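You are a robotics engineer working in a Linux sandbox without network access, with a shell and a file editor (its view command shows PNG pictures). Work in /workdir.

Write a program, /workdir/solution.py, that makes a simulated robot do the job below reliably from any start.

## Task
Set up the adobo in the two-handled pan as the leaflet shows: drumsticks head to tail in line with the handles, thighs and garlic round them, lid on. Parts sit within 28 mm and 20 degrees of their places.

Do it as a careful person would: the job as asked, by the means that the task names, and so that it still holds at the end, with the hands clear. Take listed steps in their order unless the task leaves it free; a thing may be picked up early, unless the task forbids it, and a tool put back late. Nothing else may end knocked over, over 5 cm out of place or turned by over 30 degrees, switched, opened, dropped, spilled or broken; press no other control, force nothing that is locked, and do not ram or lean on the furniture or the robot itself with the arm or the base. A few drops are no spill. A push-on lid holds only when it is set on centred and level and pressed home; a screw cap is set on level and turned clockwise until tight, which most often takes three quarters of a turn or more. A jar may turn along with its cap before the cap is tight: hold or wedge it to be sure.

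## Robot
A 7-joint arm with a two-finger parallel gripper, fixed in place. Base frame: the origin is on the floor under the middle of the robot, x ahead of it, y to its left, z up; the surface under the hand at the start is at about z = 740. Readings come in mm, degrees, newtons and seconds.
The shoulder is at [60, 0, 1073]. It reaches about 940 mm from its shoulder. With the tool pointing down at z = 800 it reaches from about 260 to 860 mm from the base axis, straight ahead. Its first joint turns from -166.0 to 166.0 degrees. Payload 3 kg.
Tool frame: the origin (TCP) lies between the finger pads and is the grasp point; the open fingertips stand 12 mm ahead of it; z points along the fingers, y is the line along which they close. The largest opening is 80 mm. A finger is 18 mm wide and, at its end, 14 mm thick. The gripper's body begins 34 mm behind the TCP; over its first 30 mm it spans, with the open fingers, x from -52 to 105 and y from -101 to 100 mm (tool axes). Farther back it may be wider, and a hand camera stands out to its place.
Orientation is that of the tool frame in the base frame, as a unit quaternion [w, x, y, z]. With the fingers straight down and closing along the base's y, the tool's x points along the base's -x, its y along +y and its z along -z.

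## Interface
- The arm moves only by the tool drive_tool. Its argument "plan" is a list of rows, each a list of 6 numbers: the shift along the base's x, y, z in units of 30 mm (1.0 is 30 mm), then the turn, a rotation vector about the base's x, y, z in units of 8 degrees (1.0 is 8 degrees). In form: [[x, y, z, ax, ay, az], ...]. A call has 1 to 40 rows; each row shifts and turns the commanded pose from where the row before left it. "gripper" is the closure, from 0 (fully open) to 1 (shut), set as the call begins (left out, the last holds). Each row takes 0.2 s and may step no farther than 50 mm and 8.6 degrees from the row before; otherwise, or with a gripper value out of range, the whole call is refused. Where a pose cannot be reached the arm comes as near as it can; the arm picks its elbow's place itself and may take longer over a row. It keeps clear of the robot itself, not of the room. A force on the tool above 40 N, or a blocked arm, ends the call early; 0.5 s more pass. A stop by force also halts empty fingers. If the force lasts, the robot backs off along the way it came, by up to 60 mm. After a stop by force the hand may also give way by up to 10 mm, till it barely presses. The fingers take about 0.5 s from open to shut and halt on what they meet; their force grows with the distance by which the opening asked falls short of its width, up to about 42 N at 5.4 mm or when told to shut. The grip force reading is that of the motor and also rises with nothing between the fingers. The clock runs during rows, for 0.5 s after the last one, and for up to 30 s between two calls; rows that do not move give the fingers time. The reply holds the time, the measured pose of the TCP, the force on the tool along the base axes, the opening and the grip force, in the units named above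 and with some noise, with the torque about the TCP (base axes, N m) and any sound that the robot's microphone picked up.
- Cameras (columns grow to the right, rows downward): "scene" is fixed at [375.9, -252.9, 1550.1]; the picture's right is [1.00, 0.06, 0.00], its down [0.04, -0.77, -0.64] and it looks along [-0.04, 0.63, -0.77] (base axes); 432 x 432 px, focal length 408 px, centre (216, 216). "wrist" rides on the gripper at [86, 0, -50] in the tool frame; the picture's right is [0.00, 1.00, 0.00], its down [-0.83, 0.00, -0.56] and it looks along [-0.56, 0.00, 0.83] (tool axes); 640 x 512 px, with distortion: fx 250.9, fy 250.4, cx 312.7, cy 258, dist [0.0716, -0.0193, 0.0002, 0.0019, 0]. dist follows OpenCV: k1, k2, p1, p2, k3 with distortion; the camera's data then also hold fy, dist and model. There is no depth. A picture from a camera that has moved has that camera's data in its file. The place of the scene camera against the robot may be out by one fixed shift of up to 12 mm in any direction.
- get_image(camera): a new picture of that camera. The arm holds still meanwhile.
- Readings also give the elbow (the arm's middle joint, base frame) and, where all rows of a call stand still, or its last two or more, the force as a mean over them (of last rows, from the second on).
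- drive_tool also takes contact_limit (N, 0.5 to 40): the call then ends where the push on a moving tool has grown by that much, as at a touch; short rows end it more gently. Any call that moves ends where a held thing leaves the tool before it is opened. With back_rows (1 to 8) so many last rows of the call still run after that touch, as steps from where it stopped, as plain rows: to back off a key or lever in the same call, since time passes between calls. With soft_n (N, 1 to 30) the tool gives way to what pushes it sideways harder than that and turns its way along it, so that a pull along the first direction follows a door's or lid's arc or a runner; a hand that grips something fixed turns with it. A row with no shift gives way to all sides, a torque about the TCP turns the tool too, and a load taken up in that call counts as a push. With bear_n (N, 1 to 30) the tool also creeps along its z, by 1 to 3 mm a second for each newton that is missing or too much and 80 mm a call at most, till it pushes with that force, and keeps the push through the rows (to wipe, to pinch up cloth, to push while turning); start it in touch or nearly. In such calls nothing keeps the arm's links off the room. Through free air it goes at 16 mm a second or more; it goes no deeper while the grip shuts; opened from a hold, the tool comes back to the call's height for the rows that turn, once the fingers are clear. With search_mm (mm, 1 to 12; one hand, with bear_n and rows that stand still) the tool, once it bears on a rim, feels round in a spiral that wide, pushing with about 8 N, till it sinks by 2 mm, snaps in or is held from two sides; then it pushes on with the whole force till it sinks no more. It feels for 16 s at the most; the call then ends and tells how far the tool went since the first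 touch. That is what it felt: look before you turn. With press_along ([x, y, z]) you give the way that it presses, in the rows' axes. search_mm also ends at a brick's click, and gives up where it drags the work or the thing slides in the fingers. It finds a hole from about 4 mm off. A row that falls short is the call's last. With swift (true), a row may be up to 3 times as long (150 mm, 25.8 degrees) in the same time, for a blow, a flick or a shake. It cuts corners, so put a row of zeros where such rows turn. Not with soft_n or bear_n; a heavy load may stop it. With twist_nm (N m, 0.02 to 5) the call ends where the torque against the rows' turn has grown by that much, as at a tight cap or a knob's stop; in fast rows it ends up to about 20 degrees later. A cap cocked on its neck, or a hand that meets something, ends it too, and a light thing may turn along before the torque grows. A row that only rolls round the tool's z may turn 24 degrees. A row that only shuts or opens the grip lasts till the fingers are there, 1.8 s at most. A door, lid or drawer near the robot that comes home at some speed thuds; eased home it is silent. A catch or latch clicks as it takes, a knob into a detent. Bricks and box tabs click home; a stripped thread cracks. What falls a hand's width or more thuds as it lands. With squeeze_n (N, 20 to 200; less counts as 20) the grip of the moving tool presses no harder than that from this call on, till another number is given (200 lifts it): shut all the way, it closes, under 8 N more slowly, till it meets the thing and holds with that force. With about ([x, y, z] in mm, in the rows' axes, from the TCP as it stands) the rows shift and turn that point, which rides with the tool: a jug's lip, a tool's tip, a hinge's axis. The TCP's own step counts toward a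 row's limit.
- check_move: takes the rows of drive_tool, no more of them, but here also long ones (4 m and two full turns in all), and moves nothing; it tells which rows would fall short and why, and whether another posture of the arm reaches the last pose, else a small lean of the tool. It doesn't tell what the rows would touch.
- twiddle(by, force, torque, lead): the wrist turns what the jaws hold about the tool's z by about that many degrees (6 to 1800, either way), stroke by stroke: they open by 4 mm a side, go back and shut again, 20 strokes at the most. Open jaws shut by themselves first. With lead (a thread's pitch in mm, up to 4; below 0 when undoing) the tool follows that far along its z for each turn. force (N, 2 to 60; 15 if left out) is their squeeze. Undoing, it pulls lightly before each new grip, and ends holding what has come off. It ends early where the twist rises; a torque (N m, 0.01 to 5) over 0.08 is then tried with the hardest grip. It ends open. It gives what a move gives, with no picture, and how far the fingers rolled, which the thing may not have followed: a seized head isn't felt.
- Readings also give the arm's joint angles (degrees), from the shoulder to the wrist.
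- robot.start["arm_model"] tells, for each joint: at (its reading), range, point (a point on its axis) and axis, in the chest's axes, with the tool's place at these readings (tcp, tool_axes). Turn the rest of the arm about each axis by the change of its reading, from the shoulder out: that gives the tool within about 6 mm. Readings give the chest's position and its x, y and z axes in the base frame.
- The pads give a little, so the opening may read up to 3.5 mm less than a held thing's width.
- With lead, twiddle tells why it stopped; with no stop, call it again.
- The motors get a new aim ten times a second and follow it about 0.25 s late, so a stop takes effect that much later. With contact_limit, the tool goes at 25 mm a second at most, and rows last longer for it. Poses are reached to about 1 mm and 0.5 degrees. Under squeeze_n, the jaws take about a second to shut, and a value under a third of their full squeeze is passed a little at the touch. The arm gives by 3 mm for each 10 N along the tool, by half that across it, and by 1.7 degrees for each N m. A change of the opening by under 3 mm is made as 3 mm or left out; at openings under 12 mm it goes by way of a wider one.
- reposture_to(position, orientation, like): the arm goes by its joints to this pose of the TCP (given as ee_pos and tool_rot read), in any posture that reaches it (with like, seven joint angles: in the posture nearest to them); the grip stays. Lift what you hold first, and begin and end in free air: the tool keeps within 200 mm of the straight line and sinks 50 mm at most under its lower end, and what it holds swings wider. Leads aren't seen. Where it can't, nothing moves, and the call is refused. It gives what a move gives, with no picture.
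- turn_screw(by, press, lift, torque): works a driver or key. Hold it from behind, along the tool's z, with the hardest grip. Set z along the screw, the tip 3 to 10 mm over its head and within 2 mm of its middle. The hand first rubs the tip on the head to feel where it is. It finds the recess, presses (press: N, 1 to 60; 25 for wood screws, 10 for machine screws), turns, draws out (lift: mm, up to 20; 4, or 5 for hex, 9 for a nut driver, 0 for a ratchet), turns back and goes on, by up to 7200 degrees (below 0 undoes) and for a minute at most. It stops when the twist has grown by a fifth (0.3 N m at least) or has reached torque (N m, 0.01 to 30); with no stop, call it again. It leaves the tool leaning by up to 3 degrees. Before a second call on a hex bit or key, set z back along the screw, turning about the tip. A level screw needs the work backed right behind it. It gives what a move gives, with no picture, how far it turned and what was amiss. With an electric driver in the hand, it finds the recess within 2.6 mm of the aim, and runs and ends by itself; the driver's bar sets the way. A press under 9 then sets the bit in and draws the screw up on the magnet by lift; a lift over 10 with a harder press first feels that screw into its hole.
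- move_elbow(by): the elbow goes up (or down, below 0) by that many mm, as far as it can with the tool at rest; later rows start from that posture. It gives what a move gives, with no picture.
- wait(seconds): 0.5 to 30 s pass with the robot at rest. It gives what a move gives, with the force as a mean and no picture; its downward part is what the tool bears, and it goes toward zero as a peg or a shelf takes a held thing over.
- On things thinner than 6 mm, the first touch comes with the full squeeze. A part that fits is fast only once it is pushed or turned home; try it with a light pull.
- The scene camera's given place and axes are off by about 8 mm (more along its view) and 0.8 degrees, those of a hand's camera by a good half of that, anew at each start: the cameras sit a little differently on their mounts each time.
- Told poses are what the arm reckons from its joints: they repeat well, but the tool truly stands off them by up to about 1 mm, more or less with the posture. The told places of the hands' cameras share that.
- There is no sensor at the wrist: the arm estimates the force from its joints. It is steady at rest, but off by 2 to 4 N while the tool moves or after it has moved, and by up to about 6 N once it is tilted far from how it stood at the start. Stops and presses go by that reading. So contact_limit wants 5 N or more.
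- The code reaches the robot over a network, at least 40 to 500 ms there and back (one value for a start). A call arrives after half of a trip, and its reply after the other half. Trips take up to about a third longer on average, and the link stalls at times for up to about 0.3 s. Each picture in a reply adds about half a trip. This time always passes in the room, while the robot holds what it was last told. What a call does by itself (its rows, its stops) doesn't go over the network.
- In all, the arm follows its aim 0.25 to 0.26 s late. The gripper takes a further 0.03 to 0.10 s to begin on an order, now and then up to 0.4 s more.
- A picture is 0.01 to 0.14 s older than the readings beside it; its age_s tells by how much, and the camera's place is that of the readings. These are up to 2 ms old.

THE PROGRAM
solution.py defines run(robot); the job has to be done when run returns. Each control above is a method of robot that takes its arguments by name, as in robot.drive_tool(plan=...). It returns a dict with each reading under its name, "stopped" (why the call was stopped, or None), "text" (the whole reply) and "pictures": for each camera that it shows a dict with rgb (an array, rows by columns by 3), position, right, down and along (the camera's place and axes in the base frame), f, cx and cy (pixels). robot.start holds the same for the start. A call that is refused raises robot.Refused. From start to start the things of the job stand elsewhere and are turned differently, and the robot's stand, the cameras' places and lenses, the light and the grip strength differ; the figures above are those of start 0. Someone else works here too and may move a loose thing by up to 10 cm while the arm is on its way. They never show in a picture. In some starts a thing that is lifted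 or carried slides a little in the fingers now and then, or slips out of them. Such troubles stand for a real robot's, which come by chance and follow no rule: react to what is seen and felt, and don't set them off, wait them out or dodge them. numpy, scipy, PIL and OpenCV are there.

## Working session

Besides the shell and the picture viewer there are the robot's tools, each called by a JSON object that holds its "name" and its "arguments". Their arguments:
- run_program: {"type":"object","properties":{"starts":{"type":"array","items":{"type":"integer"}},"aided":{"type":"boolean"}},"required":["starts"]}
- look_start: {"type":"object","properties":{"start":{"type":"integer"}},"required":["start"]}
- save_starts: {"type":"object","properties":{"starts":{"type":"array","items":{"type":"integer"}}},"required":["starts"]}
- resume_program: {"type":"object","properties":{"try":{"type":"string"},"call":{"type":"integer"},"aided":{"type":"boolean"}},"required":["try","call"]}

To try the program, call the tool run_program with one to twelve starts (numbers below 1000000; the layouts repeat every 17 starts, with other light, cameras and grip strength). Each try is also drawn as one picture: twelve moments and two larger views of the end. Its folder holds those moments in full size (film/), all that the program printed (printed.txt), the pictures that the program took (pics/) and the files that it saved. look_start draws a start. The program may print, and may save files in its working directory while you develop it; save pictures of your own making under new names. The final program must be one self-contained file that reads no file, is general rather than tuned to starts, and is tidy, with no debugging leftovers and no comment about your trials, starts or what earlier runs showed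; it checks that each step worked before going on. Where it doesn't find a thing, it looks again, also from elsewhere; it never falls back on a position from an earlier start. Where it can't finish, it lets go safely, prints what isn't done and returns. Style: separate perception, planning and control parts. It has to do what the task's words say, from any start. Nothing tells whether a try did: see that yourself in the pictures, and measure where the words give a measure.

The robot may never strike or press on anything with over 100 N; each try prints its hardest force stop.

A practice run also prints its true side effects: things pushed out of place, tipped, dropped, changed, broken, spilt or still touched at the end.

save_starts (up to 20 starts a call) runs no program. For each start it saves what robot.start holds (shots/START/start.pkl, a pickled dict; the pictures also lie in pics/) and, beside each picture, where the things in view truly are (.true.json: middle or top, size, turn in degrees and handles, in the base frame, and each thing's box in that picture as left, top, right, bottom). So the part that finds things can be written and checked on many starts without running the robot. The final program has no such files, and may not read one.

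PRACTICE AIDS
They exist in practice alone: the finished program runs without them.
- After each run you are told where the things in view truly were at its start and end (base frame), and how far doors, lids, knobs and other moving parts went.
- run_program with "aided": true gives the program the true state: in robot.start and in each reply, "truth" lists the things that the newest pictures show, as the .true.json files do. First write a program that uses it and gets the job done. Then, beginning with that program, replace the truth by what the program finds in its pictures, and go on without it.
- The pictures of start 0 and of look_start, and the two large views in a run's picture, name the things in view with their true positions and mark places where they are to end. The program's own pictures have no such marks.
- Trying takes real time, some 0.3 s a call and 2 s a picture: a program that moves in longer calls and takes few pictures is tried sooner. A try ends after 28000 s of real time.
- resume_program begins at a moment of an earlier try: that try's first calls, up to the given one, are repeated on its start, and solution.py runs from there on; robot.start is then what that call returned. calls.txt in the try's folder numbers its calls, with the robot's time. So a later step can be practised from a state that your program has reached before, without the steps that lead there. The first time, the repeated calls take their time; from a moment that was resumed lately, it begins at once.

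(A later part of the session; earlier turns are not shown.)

```bash
cd /workdir && ls && wc -l src/* && cat build.py && cat src/10_base.py src/20_geom.py src/25_shapes.py
```

```text
build.py
carve.py
core.py
dev_collect.py
devlib.py
devlib8.py
explore1.py
explore2.py
explore3.py
geo.py
leaf.py
leaf2.py
mont.py
pics
runs
shots
solution.py
src
st.py
start0
t_cook.py
t_fit.py
t_plan.py
t_resume.py
t_shape.py
t_shape2.py
tmp
   42 src/10_base.py
  121 src/20_geom.py
  103 src/25_shapes.py
  164 src/30_view.py
  116 src/35_cookware.py
  188 src/40_pieces.py
  107 src/45_scene.py
   56 src/50_viewplan.py
  267 src/55_plan.py
  100 src/60_arm.py
 1264 total
import glob,sys
s=''.join(open(f).read() for f in sorted(glob.glob('/workdir/src/*.py')))
open('/workdir/core.py','w').write(s)
if len(sys.argv)>1:
    open('/workdir/solution.py','w').write(s+(open(sys.argv[1]).read() if sys.argv[1]!='final' else ''))
"""Lay out the adobo in the two-handled pan as the leaflet shows, then put the lid on.

Parts of this file: known shapes, geometry, perception, planning, control and the job itself.
Lengths are in mm, angles in degrees and forces in N, all in the robot's base frame unless noted.
"""
from dataclasses import dataclass, field, replace
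from itertools import combinations, permutations, product

import cv2
import numpy as np
from scipy import ndimage
from scipy.interpolate import PchipInterpolator
from scipy.optimize import least_squares
from scipy.signal import fftconvolve
from scipy.spatial import cKDTree
from scipy.spatial.transform import Rotation

# ======================================================================================
# Known shapes and places
# ======================================================================================

PLACE_TOLERANCE = 28.0
ANGLE_TOLERANCE = 20.0

TABLE_Z = 740.0
FLOOR_Z = TABLE_Z + 4.0             # the inside of the tray and of the pan
TRAY_RIM_Z = TABLE_Z + 14.0
RIM_Z = TABLE_Z + 71.0
PAN_FLOOR_RADIUS = 127.0
PAN_INNER_RADIUS = 143.0            # at the rim
PAN_OUTER_RADIUS = 147.0
HANDLE_REACH = 182.0
HANDLE_Z = TABLE_Z + 50.0
LID_RADIUS = 150.0
LID_HEIGHT = 63.0
LID_FLANGE = 7.5                    # how far the lid's foot sinks into the pan
KNOB_RADIUS = 19.5

SHOULDER = np.array([60.0, 0.0, 0.0])
SHOULDER_Z = 1073.0
CAMERA_IN_TOOL = np.array([86.0, 0.0, -50.0])
FULL_OPENING = 80.0


# ======================================================================================
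# Geometry
# ======================================================================================

UP = np.array([0.0, 0.0, 1.0])
FINGERS_DOWN = np.diag([-1.0, 1.0, -1.0])


def turn(axis, degrees):
    """Rotation matrix about the x, y or z axis."""
    return Rotation.from_euler(axis, degrees, degrees=True).as_matrix()


def from_rotvec(degrees):
    return Rotation.from_rotvec(degrees, degrees=True).as_matrix()


def to_rotvec(matrix):
    return Rotation.from_matrix(matrix).as_rotvec(degrees=True)


def wrap(degrees):
    return (degrees + 180.0) % 360.0 - 180.0


def heading(degrees):
    return np.array([np.cos(np.radians(degrees)), np.sin(np.radians(degrees)), 0.0])


def yaw_of(vector):
    return float(np.degrees(np.arctan2(vector[1], vector[0])))


def at_height(point, z):
    return np.array([point[0], point[1], z], float)


def level_distance(a, b):
    return float(np.hypot(a[0] - b[0], a[1] - b[1]))


def azimuth(point):
    """Direction of a point as seen from the arm's first joint."""
    return yaw_of(at_height(point, 0.0) - SHOULDER)


def hand_axes(yaw, pitch=0.0, roll=0.0):
    """Tool axes. At zero the fingers point down and the camera looks along +x; a positive pitch
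    points the fingers away from the camera, and roll leans the hand along its closing line."""
    return turn("z", yaw) @ turn("y", -pitch) @ turn("x", roll) @ FINGERS_DOWN


@dataclass
class Pose:
    p: np.ndarray
    R: np.ndarray

    def __matmul__(self, other):
        return Pose(self.p + self.R @ other.p, self.R @ other.R)

    def inverse(self):
        return Pose(-self.R.T @ self.p, self.R.T)

    def apply(self, points):
        return np.asarray(points, float) @ self.R.T + self.p

    def shifted(self, by):
        return Pose(self.p + by, self.R)

    def raised_to(self, z):
        return Pose(at_height(self.p, z), self.R)


def hand_angles(pose):
    """Yaw, pitch and roll of a tool pose, with the yaw unwound to where the wrist can be."""
    yaw, pitch, roll = Rotation.from_matrix(pose.R @ FINGERS_DOWN).as_euler("ZYX", degrees=True)
    middle = azimuth(pose.p) + 45.0
    return np.array([middle + wrap(yaw - middle), -pitch, roll])


class Grid:
    """A square raster on a level plane."""

    def __init__(self, centre, half, cell):
        self.centre, self.cell = at_height(centre, 0.0), cell
        self.origin = np.array(centre[:2], float) - half
        self.size = int(2 * half / cell) + 1
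        steps = np.arange(self.size) * cell
        self.x, self.y = np.meshgrid(self.origin[0] + steps, self.origin[1] + steps)

    def points(self, z):
        return np.stack(np.broadcast_arrays(self.x, self.y, z), -1)

    def index(self, points):
        """Row and column of the cells under the points, and whether they lie on the raster."""
        cells = np.rint((points[..., :2] - self.origin) / self.cell).astype(int)
        inside = ((cells >= 0) & (cells < self.size)).all(-1)
        cells = cells.clip(0, self.size - 1)
        return cells[..., 1], cells[..., 0], inside

    def lookup(self, layer, points, outside):
        row, column, inside = self.index(points)
        return np.where(inside, layer[row, column], outside)

    def top_of(self, points):
        """The highest of the points over each cell, -inf where there is none."""
        row, column, inside = self.index(points)
        top = np.full(self.x.shape, -np.inf)
        np.maximum.at(top, (row[inside], column[inside]), points[inside][:, 2])
        return top

    def distance_to(self, point):
        return np.hypot(self.x - point[0], self.y - point[1])


def disc(radius):
    """Round footprint for filters; the radius is in cells."""
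    steps = np.arange(-int(radius), int(radius) + 1)
    return (np.hypot(*np.meshgrid(steps, steps)) <= radius + 1e-6).astype(np.uint8)


class Shape:
    """A piece of food as a skin of points round its middle, lying as it does on the tray.

    Each section is (place on the long axis, left, right, bottom, top at the left, top at the right),
    and `roundness` runs from 1 for an ellipse toward 0 for a box. `rolls` are the turns about x
    from which the search for a piece's pose begins."""

    def __init__(self, name, sections, roundness, rolls, standing=False):
        self.name, self.rolls, self.standing = name, rolls, standing
        table = np.array(sections, float)
        along = np.interp(np.linspace(0, len(table) - 1, 12 * len(table)), np.arange(len(table)), table[:, 0])
        left, right, bottom, top_left, top_right = PchipInterpolator(table[:, 0], table[:, 1:])(along).T[..., None]
        angle = np.linspace(0.0, 2 * np.pi, 120, endpoint=False)
        across, up = (0.5 + 0.5 * np.sign(v) * np.abs(v) ** roundness for v in (np.cos(angle), np.sin(angle)))
        top = top_left + (top_right - top_left) * across
        skin = np.stack(np.broadcast_arrays(along[:, None], left + (right - left) * across, bottom + (top - bottom) * up), -1)
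        normals = np.cross(np.roll(skin, -1, 1) - np.roll(skin, 1, 1), np.gradient(skin, axis=0))
        order = [1, 2, 0] if standing else [0, 1, 2]
        self.skin = skin.reshape(-1, 3)[:, order]
        self.rest_height = np.ptp(self.skin[:, 2]) / 2
        self.skin[:, 2] -= self.skin[:, 2].min() + self.rest_height
        self.skin_normals = (normals / np.linalg.norm(normals, axis=-1, keepdims=True)).reshape(-1, 3)[:, order]
        self.points, self.normals = self._thinned(2.6)
        self.balance = np.average(skin.mean(1)[:, order], 0, ((right - left) * (top - bottom)).mean(1) * np.gradient(along))
        self.balance[2] -= self.rest_height
        self._tree = cKDTree(self.points)

    def _thinned(self, spacing):
        tree, wanted = cKDTree(self.skin), np.ones(len(self.skin), bool)
        for index in range(len(self.skin)):
            if wanted[index]:
                wanted[tree.query_ball_point(self.skin[index], spacing)] = False
                wanted[index] = True
        return self.skin[wanted], self.skin_normals[wanted]

    def depth(self, points):
        """How far points in the shape's own frame lie under its skin; negative outside."""
        distance, nearest = self._tree.query(points)
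        return distance * np.sign(((self.points[nearest] - points) * self.normals[nearest]).sum(-1))


DRUMSTICK = Shape("drumstick", [  # the bone points along +x
    (-61, -3, 1, 15, 19, 19), (-58, -13, 11, 7, 33, 24), (-52, -18, 16, 2, 33, 31), (-42, -20, 20, 1, 36, 37),
    (-30, -23, 21, 0, 39, 37), (-18, -23, 21, 0, 38, 38), (-6, -20, 18, 1, 36, 35), (6, -15, 17, 2, 34, 32),
    (18, -11, 15, 2, 29, 29), (30, -9, 10, 2, 21, 27), (39, -9, 9, 2, 20, 21), (48, -13, 11, 0, 20, 23),
    (55, -10, 9, 2, 18, 20), (60, -2, 2, 8, 12, 12)], 0.88, rolls=(0, 45, -45, 93, -93, 125, -125, 180))
THIGH = Shape("thigh", [  # the narrow end points along +x
    (-45, -9, -6, 12, 15, 15), (-42, -16, 1, 5, 21, 25), (-36, -18, 15, 1, 31, 19), (-26, -24, 26, 0, 35, 21),
    (-12, -26.5, 26.5, 0, 35, 24), (0, -26, 23, 0, 36, 25), (12, -26.5, 17.5, 0, 34, 23), (20, -25, 6, 1, 30, 29),
    (30, -22.5, 2.5, 1, 25, 26), (40, -15, -1, 3, 20, 19), (45, -9, -6, 9, 12, 12)], 0.78, rolls=(0, 40, -40, 161, -161))
GARLIC = Shape("garlic", [(z, -r, r, -r, r, r) for z, r in (  # the stem points along +z
    (0, 1), (0.5, 8), (4, 16), (9, 20), (15, 21.3), (21, 19), (26, 15), (30, 10), (33, 5), (36, 3.8), (40.5, 3.3),
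    (41, 0.5))], 1.0, rolls=(0, 25, 50, 80, 110), standing=True)


@dataclass(eq=False)
class Piece:
    """A piece of food where it was seen."""
    shape: Shape
    pose: Pose
    match: float = 1.0

    @property
    def tilt(self):
        return float(np.degrees(np.arccos(np.clip(self.pose.R[2, 2], -1, 1))))

    @property
    def points(self):
        return self.pose.apply(self.shape.points)

    def overlap(self, other):
        """Share of this piece's skin that lies on or within the other piece."""
        return float(np.mean(other.shape.depth(other.pose.inverse().apply(self.points)) > -1.0))


@dataclass(frozen=True)
class Slot:
    """A place on the leaflet, in the pan's frame: y runs along the handles. `aim` is where the piece
    is set down, a little off the place where that makes room for the fingers."""
    shape: Shape
    place: tuple
    yaw: float
    aim: tuple

    def misfit(self, piece, pan):
        """How far a piece is off this place, as a share of what the task allows."""
        local = pan.inverse() @ piece.pose
        distance = np.linalg.norm(local.p - (*self.place, FLOOR_Z + self.shape.rest_height))
        angle = piece.tilt if self.shape.standing else np.linalg.norm(to_rotvec(local.R @ turn("z", -self.yaw)))
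        return float(max(distance / PLACE_TOLERANCE, angle / ANGLE_TOLERANCE))


LEAFLET = (
    Slot(DRUMSTICK, (0, 0), -90.0, (0, 0)),
    Slot(DRUMSTICK, (-50, 0), 90.0, (-56, 0)),
    Slot(DRUMSTICK, (50, 0), 90.0, (56, 0)),
    Slot(THIGH, (0, 92), 0.0, (0, 93)),
    Slot(THIGH, (0, -92), 180.0, (0, -93)),
    Slot(GARLIC, (-100, 0), 0.0, (-103, 0)),
    Slot(GARLIC, (100, 0), 0.0, (103, 0)),
)
```

```bash
cd /workdir && cat src/30_view.py src/35_cookware.py
```

```text
# ======================================================================================
# Perception: pictures, camera calibration and height maps
# ======================================================================================

def warmth(rgb):
    """Near 0 for white, grey and garlic, 0.2 or more for the seasoned chicken."""
    return (rgb[..., 0] - rgb[..., 2]) / (rgb.sum(-1) + 30.0)


class View:
    """A wrist picture with its camera. `mount` corrects the camera's told place and axes."""

    def __init__(self, picture, tool, opening, mount):
        self.rgb = np.ascontiguousarray(picture["rgb"])
        self.tool, self.opening = tool, opening
        axes = np.column_stack([picture["right"], picture["down"], picture["along"]])
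        self.told = Pose(np.array(picture["position"], float), Rotation.from_matrix(axes).as_matrix())
        self.K = np.array([[picture["f"], 0.0, picture["cx"]],
                           [0.0, picture.get("fy", picture["f"]), picture["cy"]], [0.0, 0.0, 1.0]])
        self.dist = np.array(picture.get("dist", np.zeros(5)), float)
        self.camera = self.corrected(mount)
        self.free = self._not_hidden_by_hand()

    def corrected(self, mount):
        return self.told @ Pose(mount[:3], from_rotvec(mount[3:]))

    def project(self, points):
        local = (points - self.camera.p) @ self.camera.R
        depth = np.maximum(local[..., 2], 1e-3)
        x, y = (local[..., 0] / depth).clip(-3, 3), (local[..., 1] / depth).clip(-3, 3)
        k1, k2, p1, p2, k3 = self.dist
        r2 = np.minimum(x * x + y * y, 3.0)
        gain = 1 + r2 * (k1 + r2 * (k2 + r2 * k3))
        u = x * gain + 2 * p1 * x * y + p2 * (r2 + 2 * x * x)
        v = y * gain + 2 * p2 * x * y + p1 * (r2 + 2 * y * y)
        return np.stack([self.K[0, 0] * u + self.K[0, 2], self.K[1, 1] * v + self.K[1, 2]], -1)

    def sample(self, points, image=None):
        """The picture's values at a 2-D array of points, and which of them the camera sees."""
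        pixels = self.project(points).astype(np.float32)
        values = cv2.remap(self.rgb if image is None else image, pixels, None, cv2.INTER_LINEAR,
                           borderMode=cv2.BORDER_REPLICATE)
        return values, cv2.remap(self.free, pixels, None, cv2.INTER_NEAREST) > 0

    def _not_hidden_by_hand(self):
        free = np.ones(self.rgb.shape[:2], np.uint8)
        free[-36:] = 0
        for side in (-1, 1):
            corners = [(x, side * (self.opening / 2 + y), z) for x in (-13, 13)
                       for y, z in ((-4, 13), (18, 13), (30, -22), (-4, -34), (30, -34))]
            outline = cv2.convexHull(self.project(self.tool.apply(corners)).astype(np.int32))
            cv2.fillConvexPoly(free, outline, 0)
        return free


def _features(view, grid):
    """Keypoints of the view laid flat on the table: level places, sight lines and descriptors."""
    flat, seen = view.sample(grid.points(FLOOR_Z + 15))
    mask = cv2.erode(seen.astype(np.uint8), disc(8))
    sift = cv2.SIFT_create(1500, contrastThreshold=0.02)
    keypoints, descriptors = sift.detectAndCompute(cv2.cvtColor(flat, cv2.COLOR_RGB2GRAY), mask)
    if len(keypoints) < 2:
        return None
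    places = (np.array([k.pt for k in keypoints]) - 0.25) * grid.cell + grid.origin
    rays = np.column_stack([places, np.full(len(places), FLOOR_Z + 15)]) - view.camera.p
    return places, rays @ view.camera.R / np.linalg.norm(rays, axis=1)[:, None], descriptors


def calibrate_mount(views, centre):
    """How the wrist camera sits on its mount (shift and turn), from points seen in several views.
    Gives None if the views do not agree on enough points."""
    grid = Grid(centre, 400.0, 1.0)
    features = [_features(view, grid) for view in views]
    matches = []
    for i, j in combinations(range(len(views)), 2):
        if features[i] is None or features[j] is None:
            continue
        if np.linalg.norm(views[i].told.p - views[j].told.p) < 40:
            continue
        (places_i, rays_i, marks_i), (places_j, rays_j, marks_j) = features[i], features[j]
        for best, second in cv2.BFMatcher().knnMatch(marks_i, marks_j, 2):
            a, b = best.queryIdx, best.trainIdx
            if best.distance < 0.75 * second.distance and level_distance(places_i[a], places_j[b]) < 60:
                matches.append((i, j, rays_i[a], rays_j[b]))
    if len(matches) < 100:
        return None
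    first, second, rays_first, rays_second = (np.array(column) for column in zip(*matches))

    def misses(mount):
        cameras = [view.corrected(mount) for view in views]
        places, axes = np.array([c.p for c in cameras]), np.array([c.R for c in cameras])
        normal = np.cross(np.einsum("nij,nj->ni", axes[first], rays_first),
                          np.einsum("nij,nj->ni", axes[second], rays_second))
        return ((places[second] - places[first]) * normal).sum(1) / np.linalg.norm(normal, axis=1)

    mount = np.zeros(6)
    for scale in (5.0, 1.0):
        mount = least_squares(lambda m: np.r_[misses(m) / 0.7, m[:3] / 4.0, m[3:] / 0.5], mount,
                              loss="cauchy", f_scale=scale, bounds=([-15] * 3 + [-2] * 3, [15] * 3 + [2] * 3)).x
    return mount if np.median(np.abs(misses(mount))) < 1.0 else None


def _stereo_points(left, right, centre, half):
    """Points on the surfaces that two views both show, within `half` of the centre, and which of
    them have a warm colour."""
    along = right.camera.p - left.camera.p
    baseline = np.linalg.norm(along)
    along = along / baseline
    across = np.cross(UP, along)
    across /= np.linalg.norm(across)
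    middle = at_height(centre, FLOOR_Z)
    lowest, levels = -8, 64
    plane = (middle + np.arange(-half - levels, half + 16.0)[None, :, None] * along
             + np.arange(-half, half + 0.0)[:, None, None] * across)
    images, seen = [], []
    for view in (left, right):
        shade = np.log(cv2.GaussianBlur(view.rgb.astype(np.float32), (0, 0), 0.7) + 12)
        flat, visible = view.sample(plane, shade)
        images.append(((flat - 2.4) * 80).clip(0, 255).astype(np.uint8))
        seen.append(visible)
    matcher = cv2.StereoSGBM_create(lowest, levels, 5, P1=200, P2=1600, disp12MaxDiff=1, preFilterCap=15,
                                    uniquenessRatio=8, speckleWindowSize=60, speckleRange=1,
                                    mode=cv2.STEREO_SGBM_MODE_HH)
    shift = matcher.compute(*images) / 16.0
    row, column = np.nonzero((shift >= lowest) & seen[0])
    shift = shift[row, column]
    both = seen[1][row, (column - shift).astype(int).clip(0, plane.shape[1] - 1)]
    row, column, share = row[both], column[both], baseline / (baseline + shift[both, None])
    warm = warmth(left.sample(plane)[0][row, column].astype(float)) > 0.15
    return left.camera.p + (plane[row, column] - left.camera.p) * share, warm


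def _belongs_to_pan(points, warm, pan):
    """Which points lie on the pan's wall or handles, or in the blur that stereo leaves round them."""
    x, y, z = pan.inverse().apply(points).T
    radius = np.hypot(x, y)
    wall = (radius > np.interp(z, (FLOOR_Z + 45, RIM_Z - 8), (132.0, 116.0))) & (radius < 170.0) & (z > FLOOR_Z + 45)
    handles = (radius > PAN_OUTER_RADIUS) & (np.abs(x) < 62.0) & (np.abs(y) < HANDLE_REACH + 20) & (z > FLOOR_Z + 34)
    foot = (radius > 134.0) & (radius < 152.0) & (z > FLOOR_Z + 10)
    return (wall | handles | foot) & ~(warm & (radius < PAN_INNER_RADIUS - 3))


class Scan:
    """Heights and colours of a patch of the table, without the pan's wall, from views taken side by side."""

    def __init__(self, views, centre, pan, half=220.0):
        self.views = views
        self.grid = grid = Grid(centre, half, 1.5)
        clouds = [_stereo_points(a, b, centre, half + 30) for a, b in permutations(views, 2)]
        layers = np.array([grid.top_of(points[~_belongs_to_pan(points, warm, pan)]) for points, warm in clouds])
        layers[np.isinf(layers)] = np.nan
        agree = np.abs(layers[:, None] - layers[None]) < 2.5
        best = np.take_along_axis(agree, agree.sum(1).argmax(0)[None, None], 0)[0]
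        self.votes = best.sum(0)
        self.known = self.votes >= 3
        height = np.where(best, layers, 0.0).sum(0) / np.maximum(self.votes, 1)
        nearest = ndimage.distance_transform_edt(~self.known, return_distances=False, return_indices=True)
        self.height = height[tuple(nearest)]
        colours, seen = zip(*(view.sample(grid.points(self.height)) for view in views))
        seen = np.array(seen)
        self.in_view = seen.sum(0) >= 2
        self.colour = (np.array(colours) * seen[..., None]).sum(0) / np.maximum(seen.sum(0), 1)[..., None]


# ======================================================================================
# Perception: the pan, the lid and where the food lies
# ======================================================================================

def _edge_field(view, grid, z):
    """Edges of the view laid on a level plane, as complex numbers: the angle is twice the edge's
    normal and the length nears 1 for a clear edge. Also gives which cells are seen."""
    shade = np.log(cv2.GaussianBlur(view.rgb.astype(np.float32), (0, 0), 0.8) + 12)
    flat, seen = view.sample(grid.points(z), shade)
    channels = cv2.GaussianBlur(np.dstack([flat.mean(-1), 2 * (flat[..., 0] - flat[..., 2])]), (0, 0), 0.8)
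    slope = (np.gradient(channels, axis=1) + 1j * np.gradient(channels, axis=0)) / np.sqrt(grid.cell)
    return seen * (slope ** 2).sum(-1) / ((np.abs(slope) ** 2).sum(-1) + 0.03 ** 2), seen


def _ring_scores(view, grid, z, radii):
    """For each cell, how much of a level ring round it shows as an edge (0 to 1)."""
    edges, seen = _edge_field(view, grid, z)
    reach = int(max(radii) / grid.cell) + 2
    x, y = np.meshgrid(*[np.arange(-reach, reach + 1.0)] * 2)
    ring = sum(np.maximum(0, 1 - np.abs(np.hypot(x, y) - radius / grid.cell)) for radius in radii)
    ring /= ring.sum()
    shown = fftconvolve(edges, ring * np.exp(-2j * np.arctan2(y, x)), "same").real
    return shown / np.maximum(fftconvolve(seen, ring, "same"), 0.5)


def _best_cell(grid, scores, within=np.inf):
    """Middle of the highest peak that lies `within` mm of the grid's centre, and its height."""
    scores = np.where(grid.distance_to(grid.centre) <= within, scores, 0.0)
    best = np.unravel_index(scores.argmax(), scores.shape)
    near = grid.distance_to((grid.x[best], grid.y[best])) <= 3 * grid.cell
    weights = near * np.maximum(scores - 0.8 * scores[best], 0) + 1e-12 * near
    return np.array([np.average(grid.x, weights=weights), np.average(grid.y, weights=weights), 0.0]), scores[best]


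def _rim_scores(view, grid):
    return _ring_scores(view, grid, RIM_Z, (PAN_INNER_RADIUS, PAN_OUTER_RADIUS))


def _lid_scores(view, grid, foot_z):
    return (0.6 * _ring_scores(view, grid, foot_z + LID_FLANGE, (LID_RADIUS - 10.0, LID_RADIUS))
            + 0.4 * _ring_scores(view, grid, foot_z + LID_HEIGHT - 1.0, (KNOB_RADIUS,)))


def _spot(views, scorer, least):
    grid = Grid(SHOULDER, 1080.0, 3.0)
    centre, score = _best_cell(grid, np.max([scorer(view, grid) for view in views], 0))
    return centre if score > least else None


def spot_pan(views):
    """Rough place of the pan in any of the views, or None."""
    return _spot(views, _rim_scores, 0.6)


def spot_lid(views):
    """Rough place of the lid on the table in any of the views, or None."""
    return _spot(views, lambda view, grid: _lid_scores(view, grid, TABLE_Z), 0.55)


def spot_food(views, pan_centre):
    """Places that look like mottled orange things on a white ground, the likeliest first."""
    grid = Grid(pan_centre, 700.0, 3.0)
    total = np.zeros(grid.x.shape)
    for view in views:
        rgb = cv2.GaussianBlur(view.rgb.astype(np.float32), (0, 0), 0.7)
        shade = np.log(rgb.mean(-1) + 12)
        mottle = cv2.blur(np.abs(shade - cv2.GaussianBlur(shade, (0, 0), 2.0)), (5, 5))
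        orange = cv2.erode((warmth(rgb) > 0.15).astype(np.float32), disc(2))
        white = (np.abs(warmth(rgb)) < 0.1) & (shade > np.median(shade))
        marks, seen = view.sample(grid.points(FLOOR_Z + 20), np.dstack([orange * (mottle > 0.05), white]))
        marks = marks * seen[..., None]
        total = np.maximum(total, cv2.GaussianBlur(marks[..., 0], (0, 0), 22) * cv2.GaussianBlur(marks[..., 1], (0, 0), 22))
    total *= (grid.distance_to(SHOULDER) < 900.0) & (grid.distance_to(pan_centre) > PAN_OUTER_RADIUS)
    places = []
    while len(places) < 3 and total.max() > 1e-3:
        places.append(_best_cell(grid, total)[0])
        total *= grid.distance_to(places[-1]) > 220.0
    return places


def locate_rim(views, near):
    """Centre of the pan's rim within 130 mm of a point, or None."""
    grid = Grid(near, 290.0, 1.25)
    centre, score = _best_cell(grid, np.mean([_rim_scores(view, grid) for view in views], 0), 130.0)
    return centre if score > 0.4 else None


def locate_lid(views, near, foot_z):
    """Centre of a level lid whose foot is at that height, within 130 mm of a point, or None."""
    grid = Grid(near, 290.0, 1.25)
    centre, score = _best_cell(grid, np.mean([_lid_scores(view, grid, foot_z) for view in views], 0), 130.0)
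    return centre if score > 0.5 else None


def locate_pan(views, near):
    """The pan's frame, with y along the handles and away from the robot, or None."""
    centre = locate_rim(views, near)
    if centre is None:
        return None
    bar = [(x, HANDLE_REACH - 5 + edge, 90.0) for x in range(-28, 29, 4) for edge in (-5, 5)]
    legs = [(side * 37.5 + edge, y, 0.0) for side in (-1, 1) for y in range(156, 171, 3) for edge in (-5, 5)]
    x, y, normal = np.array(bar + legs).T
    outline = np.r_[x + 1j * y, -x - 1j * y]
    yaws = azimuth(centre) - 90.0 + np.arange(-90.0, 90.0, 0.5)
    turned = outline * np.exp(1j * np.radians(yaws))[:, None]
    normals = np.radians(np.r_[normal, normal] + yaws[:, None])
    grid = Grid(centre, 200.0, 1.25)
    edges = np.mean([_edge_field(view, grid, HANDLE_Z)[0] for view in views], 0)
    found = grid.lookup(edges, np.stack([turned.real, turned.imag], -1) + centre[:2], 0.0)
    scores = ndimage.gaussian_filter1d((found * np.exp(-2j * normals)).real.mean(1), 2.0, mode="wrap")
    rivals = scores[np.abs(wrap(2 * (yaws - yaws[scores.argmax()]))) > 70.0]
    if scores.max() < rivals.max() + 0.1:
        return None
    return Pose(centre, turn("z", yaws[scores.argmax()]))
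```

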